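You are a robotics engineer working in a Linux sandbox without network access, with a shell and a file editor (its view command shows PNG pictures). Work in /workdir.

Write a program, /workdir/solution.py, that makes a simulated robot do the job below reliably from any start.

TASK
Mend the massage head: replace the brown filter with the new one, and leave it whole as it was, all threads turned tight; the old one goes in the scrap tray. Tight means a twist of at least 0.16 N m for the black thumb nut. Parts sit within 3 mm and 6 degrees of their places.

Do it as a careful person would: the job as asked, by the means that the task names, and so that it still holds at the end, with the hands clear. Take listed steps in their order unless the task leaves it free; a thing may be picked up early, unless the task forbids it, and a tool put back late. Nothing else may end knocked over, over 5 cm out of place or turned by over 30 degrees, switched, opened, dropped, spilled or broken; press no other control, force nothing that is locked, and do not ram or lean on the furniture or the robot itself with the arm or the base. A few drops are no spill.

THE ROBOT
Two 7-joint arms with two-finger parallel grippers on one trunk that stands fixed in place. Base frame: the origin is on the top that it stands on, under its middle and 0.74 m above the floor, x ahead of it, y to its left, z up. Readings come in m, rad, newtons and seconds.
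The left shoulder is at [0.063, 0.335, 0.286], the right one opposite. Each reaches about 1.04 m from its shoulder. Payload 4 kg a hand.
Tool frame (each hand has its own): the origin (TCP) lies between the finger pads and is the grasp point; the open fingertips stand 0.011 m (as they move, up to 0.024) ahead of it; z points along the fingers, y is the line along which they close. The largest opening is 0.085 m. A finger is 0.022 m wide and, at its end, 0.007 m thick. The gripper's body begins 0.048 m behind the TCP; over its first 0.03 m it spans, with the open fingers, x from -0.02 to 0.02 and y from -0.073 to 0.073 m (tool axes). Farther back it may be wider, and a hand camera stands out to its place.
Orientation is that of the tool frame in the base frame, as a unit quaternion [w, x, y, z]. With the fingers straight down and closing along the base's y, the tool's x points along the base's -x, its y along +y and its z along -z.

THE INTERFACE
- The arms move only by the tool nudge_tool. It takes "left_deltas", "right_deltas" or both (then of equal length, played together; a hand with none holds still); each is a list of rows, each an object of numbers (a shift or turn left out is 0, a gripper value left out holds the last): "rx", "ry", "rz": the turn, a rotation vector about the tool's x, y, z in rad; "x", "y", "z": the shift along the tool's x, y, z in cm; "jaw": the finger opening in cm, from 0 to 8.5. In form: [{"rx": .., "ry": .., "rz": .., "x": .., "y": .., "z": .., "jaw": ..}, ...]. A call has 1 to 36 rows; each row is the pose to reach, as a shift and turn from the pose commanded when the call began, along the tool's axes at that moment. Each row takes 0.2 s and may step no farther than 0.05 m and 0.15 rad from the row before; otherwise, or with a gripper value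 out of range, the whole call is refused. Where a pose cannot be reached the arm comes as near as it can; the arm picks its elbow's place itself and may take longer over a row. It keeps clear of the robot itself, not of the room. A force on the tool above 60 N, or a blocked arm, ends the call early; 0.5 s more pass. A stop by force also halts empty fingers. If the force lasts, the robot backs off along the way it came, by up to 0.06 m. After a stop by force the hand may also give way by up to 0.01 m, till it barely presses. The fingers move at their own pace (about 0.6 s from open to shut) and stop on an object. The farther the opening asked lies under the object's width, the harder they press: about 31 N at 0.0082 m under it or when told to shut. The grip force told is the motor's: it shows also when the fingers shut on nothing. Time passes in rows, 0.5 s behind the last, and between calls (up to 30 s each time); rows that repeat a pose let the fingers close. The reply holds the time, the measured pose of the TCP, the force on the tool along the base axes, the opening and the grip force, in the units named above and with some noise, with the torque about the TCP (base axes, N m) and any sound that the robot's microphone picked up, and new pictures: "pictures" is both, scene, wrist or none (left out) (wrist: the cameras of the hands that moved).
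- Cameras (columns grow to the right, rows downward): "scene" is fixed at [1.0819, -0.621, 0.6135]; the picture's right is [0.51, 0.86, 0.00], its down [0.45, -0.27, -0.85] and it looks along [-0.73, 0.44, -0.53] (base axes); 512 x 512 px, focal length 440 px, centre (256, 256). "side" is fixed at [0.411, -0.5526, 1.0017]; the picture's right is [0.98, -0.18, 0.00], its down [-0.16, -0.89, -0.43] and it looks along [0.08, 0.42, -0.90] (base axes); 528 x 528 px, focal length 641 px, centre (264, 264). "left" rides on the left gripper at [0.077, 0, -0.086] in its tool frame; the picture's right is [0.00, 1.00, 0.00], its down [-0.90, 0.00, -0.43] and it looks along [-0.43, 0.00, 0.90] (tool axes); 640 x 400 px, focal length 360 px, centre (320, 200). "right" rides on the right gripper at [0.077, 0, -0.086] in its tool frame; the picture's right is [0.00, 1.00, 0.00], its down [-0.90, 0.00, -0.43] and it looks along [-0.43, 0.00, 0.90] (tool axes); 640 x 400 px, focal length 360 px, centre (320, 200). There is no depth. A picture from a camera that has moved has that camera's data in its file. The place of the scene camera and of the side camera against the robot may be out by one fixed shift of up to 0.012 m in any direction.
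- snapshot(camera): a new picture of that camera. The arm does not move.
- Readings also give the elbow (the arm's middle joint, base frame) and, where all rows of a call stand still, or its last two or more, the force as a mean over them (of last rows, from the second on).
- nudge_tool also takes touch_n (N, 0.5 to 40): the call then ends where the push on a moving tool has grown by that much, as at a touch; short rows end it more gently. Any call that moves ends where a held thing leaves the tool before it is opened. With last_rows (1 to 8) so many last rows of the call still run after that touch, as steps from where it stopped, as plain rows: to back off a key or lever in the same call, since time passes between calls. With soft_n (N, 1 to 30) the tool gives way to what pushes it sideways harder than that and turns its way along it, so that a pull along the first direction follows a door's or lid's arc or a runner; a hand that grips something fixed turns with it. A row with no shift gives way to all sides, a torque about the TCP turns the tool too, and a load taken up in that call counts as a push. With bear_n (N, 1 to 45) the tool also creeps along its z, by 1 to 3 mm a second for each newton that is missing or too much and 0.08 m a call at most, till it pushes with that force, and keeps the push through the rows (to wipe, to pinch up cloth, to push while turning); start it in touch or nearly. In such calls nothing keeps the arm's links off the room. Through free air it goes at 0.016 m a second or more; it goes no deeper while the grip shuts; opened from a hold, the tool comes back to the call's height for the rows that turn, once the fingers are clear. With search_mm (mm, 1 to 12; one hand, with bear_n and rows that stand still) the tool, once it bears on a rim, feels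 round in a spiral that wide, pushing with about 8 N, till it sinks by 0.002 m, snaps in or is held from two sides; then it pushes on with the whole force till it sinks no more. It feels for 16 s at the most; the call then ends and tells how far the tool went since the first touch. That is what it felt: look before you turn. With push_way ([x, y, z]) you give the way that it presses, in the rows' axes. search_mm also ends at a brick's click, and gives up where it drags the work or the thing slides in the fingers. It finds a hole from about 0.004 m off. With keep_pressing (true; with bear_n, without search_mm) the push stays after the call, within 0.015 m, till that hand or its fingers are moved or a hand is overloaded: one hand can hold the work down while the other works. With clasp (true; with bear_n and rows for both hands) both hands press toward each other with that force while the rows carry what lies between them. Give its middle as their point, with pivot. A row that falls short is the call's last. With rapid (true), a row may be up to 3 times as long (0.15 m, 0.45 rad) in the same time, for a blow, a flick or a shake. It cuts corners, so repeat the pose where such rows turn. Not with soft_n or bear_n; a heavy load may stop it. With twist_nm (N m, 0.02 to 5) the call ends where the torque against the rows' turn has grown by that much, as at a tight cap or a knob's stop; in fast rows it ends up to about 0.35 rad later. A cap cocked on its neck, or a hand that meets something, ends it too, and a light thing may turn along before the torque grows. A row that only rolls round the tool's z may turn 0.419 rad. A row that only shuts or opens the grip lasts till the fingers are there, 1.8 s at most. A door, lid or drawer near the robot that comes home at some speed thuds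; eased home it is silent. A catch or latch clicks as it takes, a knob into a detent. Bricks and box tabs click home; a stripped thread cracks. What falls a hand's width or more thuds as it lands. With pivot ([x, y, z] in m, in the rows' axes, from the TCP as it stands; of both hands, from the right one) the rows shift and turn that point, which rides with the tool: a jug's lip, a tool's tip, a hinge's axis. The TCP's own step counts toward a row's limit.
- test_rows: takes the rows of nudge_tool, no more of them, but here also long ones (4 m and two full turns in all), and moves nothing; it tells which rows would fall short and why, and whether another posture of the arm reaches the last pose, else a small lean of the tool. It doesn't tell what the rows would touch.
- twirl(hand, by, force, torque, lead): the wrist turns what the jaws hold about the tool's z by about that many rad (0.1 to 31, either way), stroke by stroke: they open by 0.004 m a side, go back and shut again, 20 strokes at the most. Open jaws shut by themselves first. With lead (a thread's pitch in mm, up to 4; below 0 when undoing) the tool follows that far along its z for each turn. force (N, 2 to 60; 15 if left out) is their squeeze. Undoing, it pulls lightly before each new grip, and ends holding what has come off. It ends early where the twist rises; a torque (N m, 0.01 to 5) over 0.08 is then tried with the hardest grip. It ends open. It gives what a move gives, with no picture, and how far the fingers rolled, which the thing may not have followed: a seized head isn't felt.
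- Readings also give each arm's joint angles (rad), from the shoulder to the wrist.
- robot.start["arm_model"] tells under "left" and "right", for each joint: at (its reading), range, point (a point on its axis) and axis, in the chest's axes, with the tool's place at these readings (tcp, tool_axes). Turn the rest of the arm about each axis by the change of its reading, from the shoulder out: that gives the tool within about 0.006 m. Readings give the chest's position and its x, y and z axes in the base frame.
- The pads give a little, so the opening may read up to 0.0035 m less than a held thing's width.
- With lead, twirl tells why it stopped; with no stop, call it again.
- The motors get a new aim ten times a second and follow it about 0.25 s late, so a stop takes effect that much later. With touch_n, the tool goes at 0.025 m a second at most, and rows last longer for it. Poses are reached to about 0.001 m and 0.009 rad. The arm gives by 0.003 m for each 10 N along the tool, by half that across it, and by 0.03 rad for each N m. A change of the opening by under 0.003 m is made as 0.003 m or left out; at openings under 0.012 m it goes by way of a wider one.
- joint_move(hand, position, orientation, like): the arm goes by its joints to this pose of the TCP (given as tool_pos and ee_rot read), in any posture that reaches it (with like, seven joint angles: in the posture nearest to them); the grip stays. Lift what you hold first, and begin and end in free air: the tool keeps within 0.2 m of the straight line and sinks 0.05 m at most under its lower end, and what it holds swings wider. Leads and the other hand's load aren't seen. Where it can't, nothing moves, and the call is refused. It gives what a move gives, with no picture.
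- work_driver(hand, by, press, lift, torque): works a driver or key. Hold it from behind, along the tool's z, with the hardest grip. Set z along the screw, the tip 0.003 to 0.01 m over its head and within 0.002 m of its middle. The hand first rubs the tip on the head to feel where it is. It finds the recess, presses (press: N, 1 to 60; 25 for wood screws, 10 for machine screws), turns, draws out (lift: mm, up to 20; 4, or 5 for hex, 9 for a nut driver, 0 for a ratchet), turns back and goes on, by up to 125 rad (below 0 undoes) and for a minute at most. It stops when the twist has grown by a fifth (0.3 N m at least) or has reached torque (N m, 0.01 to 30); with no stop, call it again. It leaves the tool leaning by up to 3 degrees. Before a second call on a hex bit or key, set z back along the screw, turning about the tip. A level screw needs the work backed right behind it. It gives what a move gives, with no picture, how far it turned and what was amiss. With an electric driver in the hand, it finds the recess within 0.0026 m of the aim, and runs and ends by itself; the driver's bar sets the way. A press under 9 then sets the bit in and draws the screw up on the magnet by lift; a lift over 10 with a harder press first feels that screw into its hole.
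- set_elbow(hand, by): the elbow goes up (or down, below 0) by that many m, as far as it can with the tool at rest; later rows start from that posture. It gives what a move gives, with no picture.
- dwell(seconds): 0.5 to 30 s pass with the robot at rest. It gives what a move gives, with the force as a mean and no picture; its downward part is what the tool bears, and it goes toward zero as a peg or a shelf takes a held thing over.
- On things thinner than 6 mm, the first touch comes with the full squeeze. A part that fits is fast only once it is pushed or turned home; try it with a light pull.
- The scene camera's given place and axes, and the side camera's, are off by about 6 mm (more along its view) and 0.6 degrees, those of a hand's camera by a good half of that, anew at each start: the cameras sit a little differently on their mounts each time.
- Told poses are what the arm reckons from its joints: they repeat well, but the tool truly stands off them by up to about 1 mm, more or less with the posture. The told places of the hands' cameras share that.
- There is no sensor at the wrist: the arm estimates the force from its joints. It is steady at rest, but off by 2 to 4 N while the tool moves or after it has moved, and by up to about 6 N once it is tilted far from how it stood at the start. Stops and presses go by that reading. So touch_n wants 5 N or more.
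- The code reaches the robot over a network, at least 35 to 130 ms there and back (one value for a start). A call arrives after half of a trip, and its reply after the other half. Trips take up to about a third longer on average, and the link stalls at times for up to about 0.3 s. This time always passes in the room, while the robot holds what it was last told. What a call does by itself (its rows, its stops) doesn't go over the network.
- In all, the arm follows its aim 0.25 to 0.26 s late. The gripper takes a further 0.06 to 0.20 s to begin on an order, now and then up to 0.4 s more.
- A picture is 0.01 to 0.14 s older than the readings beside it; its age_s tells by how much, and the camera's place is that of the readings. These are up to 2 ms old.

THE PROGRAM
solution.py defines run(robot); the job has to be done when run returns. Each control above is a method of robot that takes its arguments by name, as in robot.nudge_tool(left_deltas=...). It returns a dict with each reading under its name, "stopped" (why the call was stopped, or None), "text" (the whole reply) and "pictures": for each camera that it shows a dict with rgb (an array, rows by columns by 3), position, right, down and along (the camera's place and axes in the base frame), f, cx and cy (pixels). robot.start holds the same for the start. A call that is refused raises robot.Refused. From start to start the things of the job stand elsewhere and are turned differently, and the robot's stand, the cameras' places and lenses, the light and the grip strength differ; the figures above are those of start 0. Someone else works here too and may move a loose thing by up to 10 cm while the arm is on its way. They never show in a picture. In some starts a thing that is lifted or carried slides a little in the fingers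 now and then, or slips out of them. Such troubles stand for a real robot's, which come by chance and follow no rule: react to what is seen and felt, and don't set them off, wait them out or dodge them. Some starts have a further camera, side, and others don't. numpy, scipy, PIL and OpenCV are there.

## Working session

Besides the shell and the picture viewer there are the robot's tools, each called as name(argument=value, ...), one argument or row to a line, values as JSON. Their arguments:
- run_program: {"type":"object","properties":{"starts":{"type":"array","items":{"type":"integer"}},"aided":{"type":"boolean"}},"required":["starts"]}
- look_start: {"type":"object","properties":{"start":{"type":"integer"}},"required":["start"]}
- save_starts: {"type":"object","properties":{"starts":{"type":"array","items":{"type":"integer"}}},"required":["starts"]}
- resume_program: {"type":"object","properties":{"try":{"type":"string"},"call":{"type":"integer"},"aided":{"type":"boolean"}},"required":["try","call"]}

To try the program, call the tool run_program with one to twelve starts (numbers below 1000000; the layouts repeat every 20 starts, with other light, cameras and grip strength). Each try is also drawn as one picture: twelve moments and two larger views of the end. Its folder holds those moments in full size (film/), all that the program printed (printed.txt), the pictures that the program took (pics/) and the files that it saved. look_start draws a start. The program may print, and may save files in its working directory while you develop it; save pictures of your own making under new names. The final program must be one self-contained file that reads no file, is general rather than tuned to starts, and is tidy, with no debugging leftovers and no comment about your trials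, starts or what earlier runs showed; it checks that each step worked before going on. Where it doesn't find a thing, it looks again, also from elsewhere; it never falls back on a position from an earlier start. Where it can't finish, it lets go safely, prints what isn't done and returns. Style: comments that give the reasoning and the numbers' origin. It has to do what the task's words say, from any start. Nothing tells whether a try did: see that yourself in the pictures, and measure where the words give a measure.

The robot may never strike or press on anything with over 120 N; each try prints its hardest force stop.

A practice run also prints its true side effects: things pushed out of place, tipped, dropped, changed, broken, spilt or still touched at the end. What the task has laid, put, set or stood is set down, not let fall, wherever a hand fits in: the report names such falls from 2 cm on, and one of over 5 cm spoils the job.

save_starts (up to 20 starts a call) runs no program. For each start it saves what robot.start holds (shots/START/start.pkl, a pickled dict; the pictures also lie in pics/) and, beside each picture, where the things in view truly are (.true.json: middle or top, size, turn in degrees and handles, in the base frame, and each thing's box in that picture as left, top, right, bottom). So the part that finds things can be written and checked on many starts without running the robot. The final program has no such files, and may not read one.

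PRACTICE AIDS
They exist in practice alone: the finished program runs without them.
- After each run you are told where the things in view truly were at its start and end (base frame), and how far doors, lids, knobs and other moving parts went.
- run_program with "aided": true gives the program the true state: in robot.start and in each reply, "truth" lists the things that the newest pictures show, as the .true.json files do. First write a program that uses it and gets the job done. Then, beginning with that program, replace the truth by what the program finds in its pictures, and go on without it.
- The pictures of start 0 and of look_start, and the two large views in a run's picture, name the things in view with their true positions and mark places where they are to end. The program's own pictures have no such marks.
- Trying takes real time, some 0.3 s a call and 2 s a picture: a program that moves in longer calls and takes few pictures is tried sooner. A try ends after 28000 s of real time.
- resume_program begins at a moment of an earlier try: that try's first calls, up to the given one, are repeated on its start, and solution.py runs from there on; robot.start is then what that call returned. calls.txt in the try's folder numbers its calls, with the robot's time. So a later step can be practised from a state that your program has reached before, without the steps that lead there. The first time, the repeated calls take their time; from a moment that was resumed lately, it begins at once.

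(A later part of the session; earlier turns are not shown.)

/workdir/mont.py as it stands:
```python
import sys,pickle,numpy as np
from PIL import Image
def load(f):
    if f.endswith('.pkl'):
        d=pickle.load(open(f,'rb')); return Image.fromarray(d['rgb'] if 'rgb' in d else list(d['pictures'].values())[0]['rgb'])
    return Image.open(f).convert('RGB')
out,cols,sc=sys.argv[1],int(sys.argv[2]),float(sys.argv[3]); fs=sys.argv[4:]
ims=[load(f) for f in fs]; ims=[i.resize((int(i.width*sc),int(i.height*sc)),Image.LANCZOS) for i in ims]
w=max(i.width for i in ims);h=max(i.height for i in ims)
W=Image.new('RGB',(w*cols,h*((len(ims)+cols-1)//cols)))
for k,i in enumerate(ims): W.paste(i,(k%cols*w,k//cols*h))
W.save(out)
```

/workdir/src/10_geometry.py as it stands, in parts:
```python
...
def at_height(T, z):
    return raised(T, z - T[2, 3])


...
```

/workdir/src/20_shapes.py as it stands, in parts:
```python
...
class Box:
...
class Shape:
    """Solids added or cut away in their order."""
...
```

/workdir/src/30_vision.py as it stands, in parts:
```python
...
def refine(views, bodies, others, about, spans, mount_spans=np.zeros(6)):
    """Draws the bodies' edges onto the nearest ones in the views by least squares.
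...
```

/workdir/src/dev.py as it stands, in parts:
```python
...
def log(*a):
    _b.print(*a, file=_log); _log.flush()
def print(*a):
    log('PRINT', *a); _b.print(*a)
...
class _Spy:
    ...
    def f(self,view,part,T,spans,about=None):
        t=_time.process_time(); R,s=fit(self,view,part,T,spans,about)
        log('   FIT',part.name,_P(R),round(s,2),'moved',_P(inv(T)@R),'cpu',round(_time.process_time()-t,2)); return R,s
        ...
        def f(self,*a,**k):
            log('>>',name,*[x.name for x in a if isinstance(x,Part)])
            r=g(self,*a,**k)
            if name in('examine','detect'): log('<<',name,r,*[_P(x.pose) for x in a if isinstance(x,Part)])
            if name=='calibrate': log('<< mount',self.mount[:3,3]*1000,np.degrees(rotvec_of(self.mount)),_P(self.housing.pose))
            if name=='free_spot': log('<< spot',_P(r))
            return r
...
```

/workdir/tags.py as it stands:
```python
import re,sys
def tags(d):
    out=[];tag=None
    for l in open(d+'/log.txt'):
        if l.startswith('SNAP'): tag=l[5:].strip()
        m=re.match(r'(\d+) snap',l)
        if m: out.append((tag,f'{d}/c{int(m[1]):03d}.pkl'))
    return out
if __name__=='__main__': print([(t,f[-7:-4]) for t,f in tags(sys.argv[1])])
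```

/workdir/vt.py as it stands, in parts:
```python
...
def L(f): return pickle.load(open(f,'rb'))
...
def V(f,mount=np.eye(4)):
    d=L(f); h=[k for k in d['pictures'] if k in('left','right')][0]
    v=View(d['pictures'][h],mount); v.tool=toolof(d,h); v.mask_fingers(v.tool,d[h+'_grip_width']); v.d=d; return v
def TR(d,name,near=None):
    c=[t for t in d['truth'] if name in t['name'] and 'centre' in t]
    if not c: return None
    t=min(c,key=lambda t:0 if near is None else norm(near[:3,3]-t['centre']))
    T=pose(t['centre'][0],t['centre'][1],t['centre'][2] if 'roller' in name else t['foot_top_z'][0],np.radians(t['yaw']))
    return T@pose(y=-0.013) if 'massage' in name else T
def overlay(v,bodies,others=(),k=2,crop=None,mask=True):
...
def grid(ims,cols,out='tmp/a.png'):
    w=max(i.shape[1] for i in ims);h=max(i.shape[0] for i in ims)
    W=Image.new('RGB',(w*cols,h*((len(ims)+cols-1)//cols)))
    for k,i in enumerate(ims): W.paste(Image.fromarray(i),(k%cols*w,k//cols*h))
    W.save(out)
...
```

run_program(
  starts=[4,2],
  aided=true,
)

```text
start 4: the program crashed; ended at 130 s after 60 calls; force stops 0; side effects: none; picture: runs/015_start4/film.png
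truly, at the start (base frame, m): massage head middle [0.261, -0.1, 0.043], turned 83.0 degrees; new filter middle [0.172, -0.337, 0.019], turned 90.0 degrees; green roller middle [0.271, -0.125, 0.055], turned 83.0 degrees; green roller middle [0.277, -0.077, 0.055], turned 83.0 degrees; grey sealing frame middle [0.274, -0.101, 0.069], turned 83.0 degrees; black thumb nut middle [0.265, -0.171, 0.075], turned 83.0 degrees; black thumb nut middle [0.283, -0.032, 0.075], turned 83.0 degrees; brown filter middle [0.274, -0.101, 0.027], turned 83.0 degrees; scrap tray top [0.195, 0.09, 0.012], turned 90.0 degrees; scrap tray middle [0.195, 0.09, 0.019], turned 90.0 degrees; service board middle [0.24, -0.1, 0.004], turned 90.0 degrees
truly, at the end (base frame, m): massage head middle [0.261, -0.1, 0.043], turned 83.0 degrees; new filter middle [0.172, -0.337, 0.019], turned 90.0 degrees; green roller middle [0.271, -0.125, 0.055], turned 83.0 degrees; green roller middle [0.277, -0.077, 0.055], turned 83.0 degrees; grey sealing frame middle [0.274, -0.101, 0.069], turned 83.0 degrees; black thumb nut middle [0.265, -0.171, 0.075], turned 83.0 degrees; black thumb nut middle [0.283, -0.032, 0.075], turned 83.0 degrees; brown filter middle [0.274, -0.101, 0.027], turned 83.0 degrees; scrap tray top [0.195, 0.09, 0.012], turned 90.0 degrees; service board middle [0.24, -0.1, 0.004], turned 90.0 degrees; scrap tray middle [0.195, 0.09, 0.019], turned 90.0 degrees
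Traceback (most recent call last):
  File "solution.py", line 891, in run
    try: _inner(_Spy(robot))
         ~~~~~~^^^^^^^^^^^^^
  File "solution.py", line 846, in run
    T=b.free_spot(p); p.seated=False; b.note(p,T)
  File "solution.py", line 909, in f
    r=g(self,*a,**k)
  File "solution.py", line 841, in free_spot
    raise Stuck(f'there is no free place for the {part.name}')
<run_path>.Stuck: there is no free place for the frame

start 2: the program crashed; ended at 126 s after 60 calls; force stops 0; side effects: none; picture: runs/015_start2/film.png
truly, at the start (base frame, m): massage head middle [0.4, -0.221, 0.043], turned 9.0 degrees; new filter middle [0.145, -0.168, 0.018], turned 12.0 degrees; green roller middle [0.378, -0.237, 0.055], turned 9.0 degrees; green roller middle [0.426, -0.23, 0.055], turned 9.0 degrees; grey sealing frame middle [0.402, -0.234, 0.069], turned 9.0 degrees; black thumb nut middle [0.333, -0.245, 0.075], turned 9.0 degrees; black thumb nut middle [0.471, -0.223, 0.075], turned 9.0 degrees; brown filter middle [0.402, -0.234, 0.027], turned 9.0 degrees; scrap tray top [0.606, -0.169, 0.012], turned -2.0 degrees; service leaflet middle [0.526, 0.271, 0.133], turned 2.0 degrees; scrap tray middle [0.606, -0.169, 0.019], turned -2.0 degrees; service board middle [0.414, -0.207, 0.004], turned -2.0 degrees
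truly, at the end (base frame, m): massage head middle [0.4, -0.221, 0.043], turned 9.0 degrees; new filter middle [0.145, -0.168, 0.018], turned 12.0 degrees; green roller middle [0.378, -0.237, 0.055], turned 9.0 degrees; green roller middle [0.426, -0.23, 0.055], turned 9.0 degrees; grey sealing frame middle [0.402, -0.234, 0.069], turned 9.0 degrees; black thumb nut middle [0.333, -0.245, 0.075], turned 9.0 degrees; black thumb nut middle [0.471, -0.223, 0.075], turned 9.0 degrees; brown filter middle [0.402, -0.234, 0.027], turned 9.0 degrees; scrap tray top [0.606, -0.169, 0.012], turned -2.0 degrees; service board middle [0.414, -0.207, 0.004], turned -2.0 degrees; service leaflet middle [0.526, 0.271, 0.133], turned 2.0 degrees
Traceback (most recent call last):
  File "solution.py", line 891, in run
    try: _inner(_Spy(robot))
         ~~~~~~^^^^^^^^^^^^^
  File "solution.py", line 846, in run
    T=b.free_spot(p); p.seated=False; b.note(p,T)
  File "solution.py", line 909, in f
    r=g(self,*a,**k)
  File "solution.py", line 841, in free_spot
    raise Stuck(f'there is no free place for the {part.name}')
<run_path>.Stuck: there is no free place for the frame
```

```bash
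cd /workdir && cat > lg <<'E'
#!/bin/sh
# compact log view
grep -v "^      T \|snap" $1/log.txt | sed -E 's/ F \[.*J \[[^]]*\]//; s/ +/ /g; s/\[ /[/g; s/ \]/]/g; s/\. / /g; s/\.\]/]/g' | cut -c1-${2:-130}
E
chmod +x lg; ./lg runs/015_start2 | sed 's/ moved.*cpu//' | head -90 | paste -sd'|' | cut -c1-6000; ./lg runs/015_start4 | grep "<<"; python3 mont.py tmp/a.png 3 0.8 $(ls runs/015_start2/c0*.pkl | sed -n '2,4p') $(ls runs/015_start4/c0*.pkl | sed -n '2,4p')
```

```text
1 1.6 nudge 4 p [0.3592, 0.0649, 0.4197]|2 4.3 joint p [0.4522, 0.4099, 0.4199]|3 5.9 nudge 5 p [0.3945, -0.5488, 0.4202]|4 13.7 joint p [0.434, -0.1887, 0.42]|5 16.2 nudge 9 p [0.2772, -0.1415, 0.2439]|7 18.3 nudge 7 p [0.4685, -0.176, 0.2436]|9 20.3 nudge 7 p [0.65, -0.2005, 0.2439]|>> detect massage head| FIT massage head [128.1 -393.9 0 0.3 0] 0.13 0.65| FIT massage head [402 -236.4 8 8.7 0] 0.47 1.09| FIT massage head [338.3 -392.8 0 52.6 0] 0.05 0.83| FIT massage head [344.8 -486.1 0 85.8 0] 0.26 0.5| FIT massage head [457.5 -383.9 0 -2.9 0] 0.08 0.86| FIT massage head [403.3 -236.2 8 8.8 0] 0.58 1.12| FIT massage head [417 -436.6 0 88.5 0] 0.16 0.78| FIT massage head [356.9 -242.4 8 7.6 0] 0.3 1.13| FIT massage head [409.1 -235.1 8 9.3 0] 0.44 0.88| FIT massage head [638.2 -414.2 0 -1 0] 0.17 0.89| FIT massage head [698 -414.3 0 -0.3 0] 0.17 0.79| FIT massage head [558.4 -451.9 0 55.8 0] 0.08 0.89|<< detect True [403.3 -236.2 8 8.8 0]|>> calibrate|11 34.4 nudge 13 p [0.4018, -0.2312, 0.1447]| FIT massage head [398.5 -231.4 2.6 8.9 0] 0.77 0.81|13 38.6 nudge 14 p [0.4111, -0.2854, 0.144]| FIT massage head [401.1 -237.5 2.9 8.8 0] 0.72 0.74|15 41.0 nudge 5 p [0.3848, -0.1892, 0.1439]| FIT massage head [400.5 -237.7 2.4 8.7 0] 0.78 0.79|17 45.2 nudge 14 p [0.4049, -0.2418, 0.144]| FIT massage head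 [406.9 -235 2.8 8.7 0] 0.77 0.87|<< mount [-4.2202 0.3043 -5.9393] [0.1678 0.1788 -0.2005] [402.6 -233.2 8 9 0]| FIT board [418.9 -209.3 0 177.9 0] 0.74 0.15| FIT board [412.5 -202.8 0 177.8 0] 0.54 0.14|>> detect scrap tray| FIT scrap tray [5.1 5.4 0 -8.6 0] 0.13 0.15| FIT scrap tray [324.2 -420.1 0 -0.1 0] 0.15 0.15| FIT scrap tray [357.7 -243 8 98.6 0] 0.38 0.2| FIT scrap tray [131 -440.6 0 29.1 0] 0.06 0.16| FIT scrap tray [447.9 -234.2 8 99.1 0] 0.54 0.2| FIT scrap tray [335.5 -252.1 8 98.8 0] 0.6 0.14| FIT scrap tray [488.2 -419.6 0 -0.1 0] 0.23 0.17| FIT scrap tray [424.1 -419.6 0 0 0] 0.22 0.15| FIT scrap tray [606.8 -168.5 8 -2.2 0] 0.69 0.23| FIT scrap tray [346.1 -237.2 8 98.2 0] 0.22 0.14| FIT scrap tray [461 -222.1 8 100.8 0] 0.33 0.18| FIT scrap tray [693.2 -427.4 0 3.6 0] 0.19 0.17|<< detect True [606.8 -168.5 8 -2.2 0]|>> examine scrap tray|19 52.9 nudge 8 p [0.6059, -0.1657, 0.134]|21 56.4 nudge 14 p [0.6096, -0.1676, 0.1352]| FIT scrap tray [607.1 -169.2 8 -2.4 0] 0.46 0.35| FIT scrap tray [606.4 -168.4 8 -1.9 0] 0.59 0.37|<< examine False [606.4 -168.4 8 -2.3 0]|23 59.9 nudge 5 p [0.6532, -0.1551, 0.2139]|>> detect scrap tray| FIT scrap tray [606.8 -168.4 8 -2.2 0] 0.61 0.31| FIT scrap tray [450.4 -222.2 8 9.1 0] 0.49 0.18| FIT scrap tray [706.9 -186.1 0 148.1 0] 0.05 0.26| FIT scrap tray [468.1 -253.9 8 98.8 0] 0.18 0.22|<< detect True [606.8 -168.4 8 -2.2 0]|>> examine scrap tray|25 62.6 nudge 5 p [0.6093, -0.167, 0.1351]|27 66.1 nudge 14 p [0.6058, -0.1655, 0.135]| FIT scrap tray [606.4 -168.4 8 -2.2 0] 0.57 0.24| FIT scrap tray [606.9 -169.1 8 -2.4 0] 0.46 0.24|<< examine False [606.5 -168.4 8 -2.5 0]|29 69.2 nudge 5 p [0.5907, -0.122, 0.2139]|>> detect scrap tray| FIT scrap tray [606.7 -168.8 8 -2.2 0] 0.58 0.24| FIT scrap tray [564.4 -423.7 0 89.6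 0] 0.16 0.13| FIT scrap tray [372.4 -423.9 0 89.9 0] 0.23 0.06| FIT scrap tray [438.3 -217.3 8 8.9 0] 0.43 0.24|<< detect True [606.7 -168.8 8 -2.2 0]|>> examine scrap tray|31 71.7 nudge 5 p [0.6056, -0.1668, 0.1347]|33 75.2 nudge 14 p [0.6096, -0.1685, 0.1353]| FIT scrap tray [606.8 -169 8 -2.2 0] 0.42 0.24| FIT scrap tray [606.2 -168.5 8 -2.1 0] 0.57 0.25|<< examine False [606.3 -168.3 8 -2.4 0]|35 79.5 nudge 11 p [0.6626, -0.2405, 0.3138]|>> detect scrap tray| FIT scrap tray [606.4 -168.5 8 -2 0] 0.6 0.17| FIT scrap tray [455.9 -219.4 8 99.2 0] 0.38 0.15| FIT scrap tray [336.4 -240.7 8 9.4 0] 0.54 0.11| FIT scrap tray [473.4 -437 0 0.2 0] 0.22 0.16|<< detect True [606.4 -168.5 8 -2 0]|>> examine scrap tray|37 82.7 nudge 7 p [0.6088, -0.1704, 0.1345]|39 86.2 nudge 14 p [0.6073, -0.1657, 0.1347]| FIT scrap tray [609.1 -168.8 8 -2 0] 0.43 0.28
<< detect True [275.4 -101.2 8 82.6 0]
<< mount [-0.5245 0.034 0.0949] [0.0024 0.3507 0.0902] [274.2 -101.8 8 82.7 0]
<< detect True [195 89.6 8 89.9 0]
<< examine False [194.9 89.6 8 90.1 0]
<< detect True [195.4 89.4 8 90 0]
<< examine False [195.1 89.7 8 90 0]
<< detect True [195.1 89 8 90.1 0]
<< examine False [196.6 87.3 12.1 89.8 1.8]
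<< detect True [195.2 89.8 8 90.2 0]
<< examine False [195.4 89.9 8 90.1 0]
<< detect True [195.9 88.8 8 90.2 0]
<< examine False [195.4 91.2 8 90.1 0]
<< detect True [263.3 -143.1 8 172.6 0]
<< examine True [252.7 -130.3 0.4 173.7 20.9]
<< detect True [171.7 -337.5 8 90.5 0]
<< examine True [172 -337.7 8 90.6 0]
<< spot [292.3 30.4 8 89.9 0]
<< spot [251.7 -233.5 8 89.9 0]
```

View /workdir/tmp/a.png

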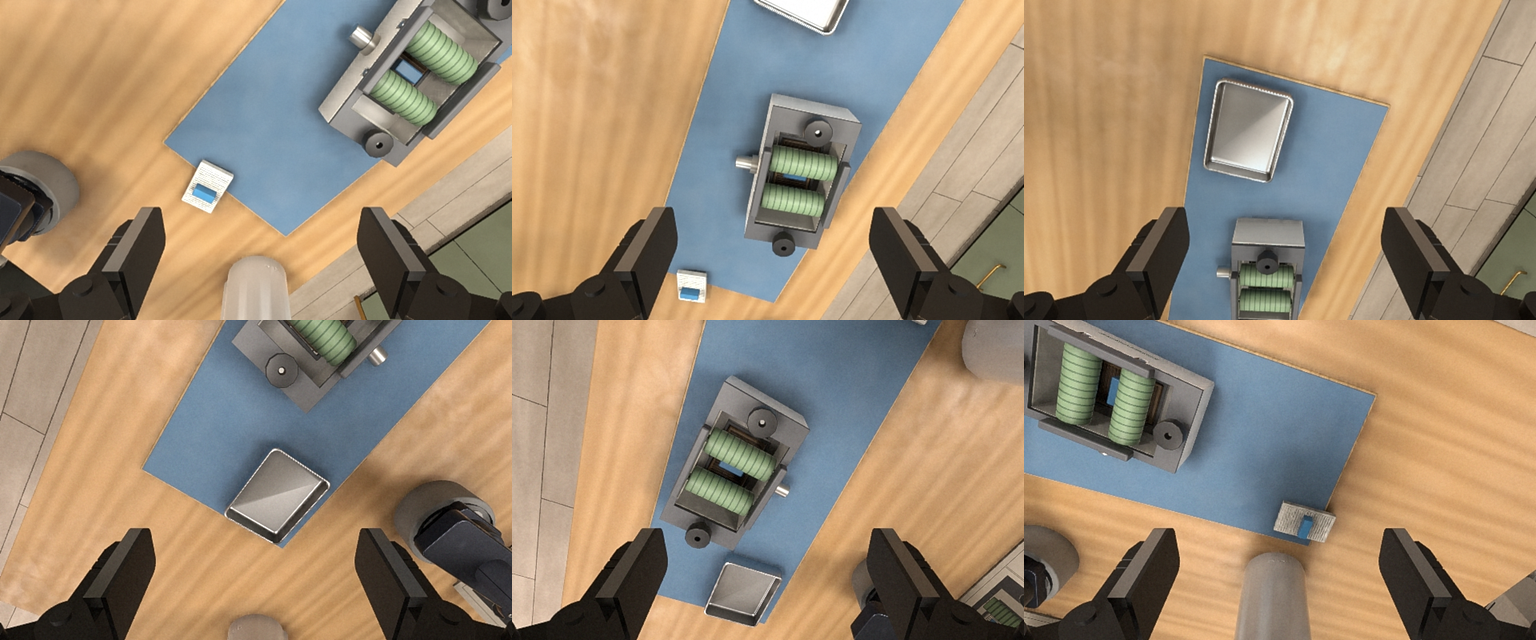

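```bash
cd /workdir && cat >> vt.py <<'E'
def W(f):
    """view with the run's final mount"""
    last=sorted(glob.glob(f.rsplit('/',1)[0]+'/c*.pkl'))[-1]
    return V(f,L(last)['world']['mount'])
E
cat > tmp/t.py <<'E'
from vt import *
fs=[f'runs/015_start{s}/c{i:03d}.pkl' for s in(2,4) for i in(20,22,24)]
vs=[W(f) for f in fs]+[V('runs/013_start20/c042.pkl',L('runs/012_start20/cal.pk')[1]),V('runs/012_start27/c005.pkl',L('runs/012_start27/cal.pk')[1])]
def ev(sh,show=False):
    o=[];ims=[]
    for v in vs:
        T=at_height(TR(v.d,'tray'),.008); M,s,_=refine([v],[(sh,T)],[],T,[.003,.003,0,0,0,.03]); o.append(s)
        if show: ims.append(overlay(v,[(sh,M@T)],crop=(T,135)))
    if show: grid([ims[i] for i in(0,1,3,4,6,7)],3)
    return np.array(o)
mk=lambda l,w,t,a,b,fa,fb:Shape(Box(l,w,t-1,t),Box(a,b,t-1,t,cut=True),Box(fa,fb,3,4))
p=dict(l=109,w=84,t=21,a=104,b=79,fa=96,fb=71); c0=ev(mk(**p)).mean()
for st in(2,1,.5,.5,.25):
    for k in p:
        for sg in(1,-1):
            while True:
                q=dict(p,**{k:p[k]+sg*st}); c=ev(mk(**q)).mean()
                if c>c0+.001: p,c0=q,c
                else: break
print(p,ev(mk(**p),True))
E
./py tmp/t.py
```

```text
{'l': 107, 'w': 83, 't': 23.75, 'a': 104.5, 'b': 79.25, 'fa': 96.75, 'fb': 71} [0.8579 0.8437 0.857  0.9074 0.7161 0.7674 0.6385 0.852 ]
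```

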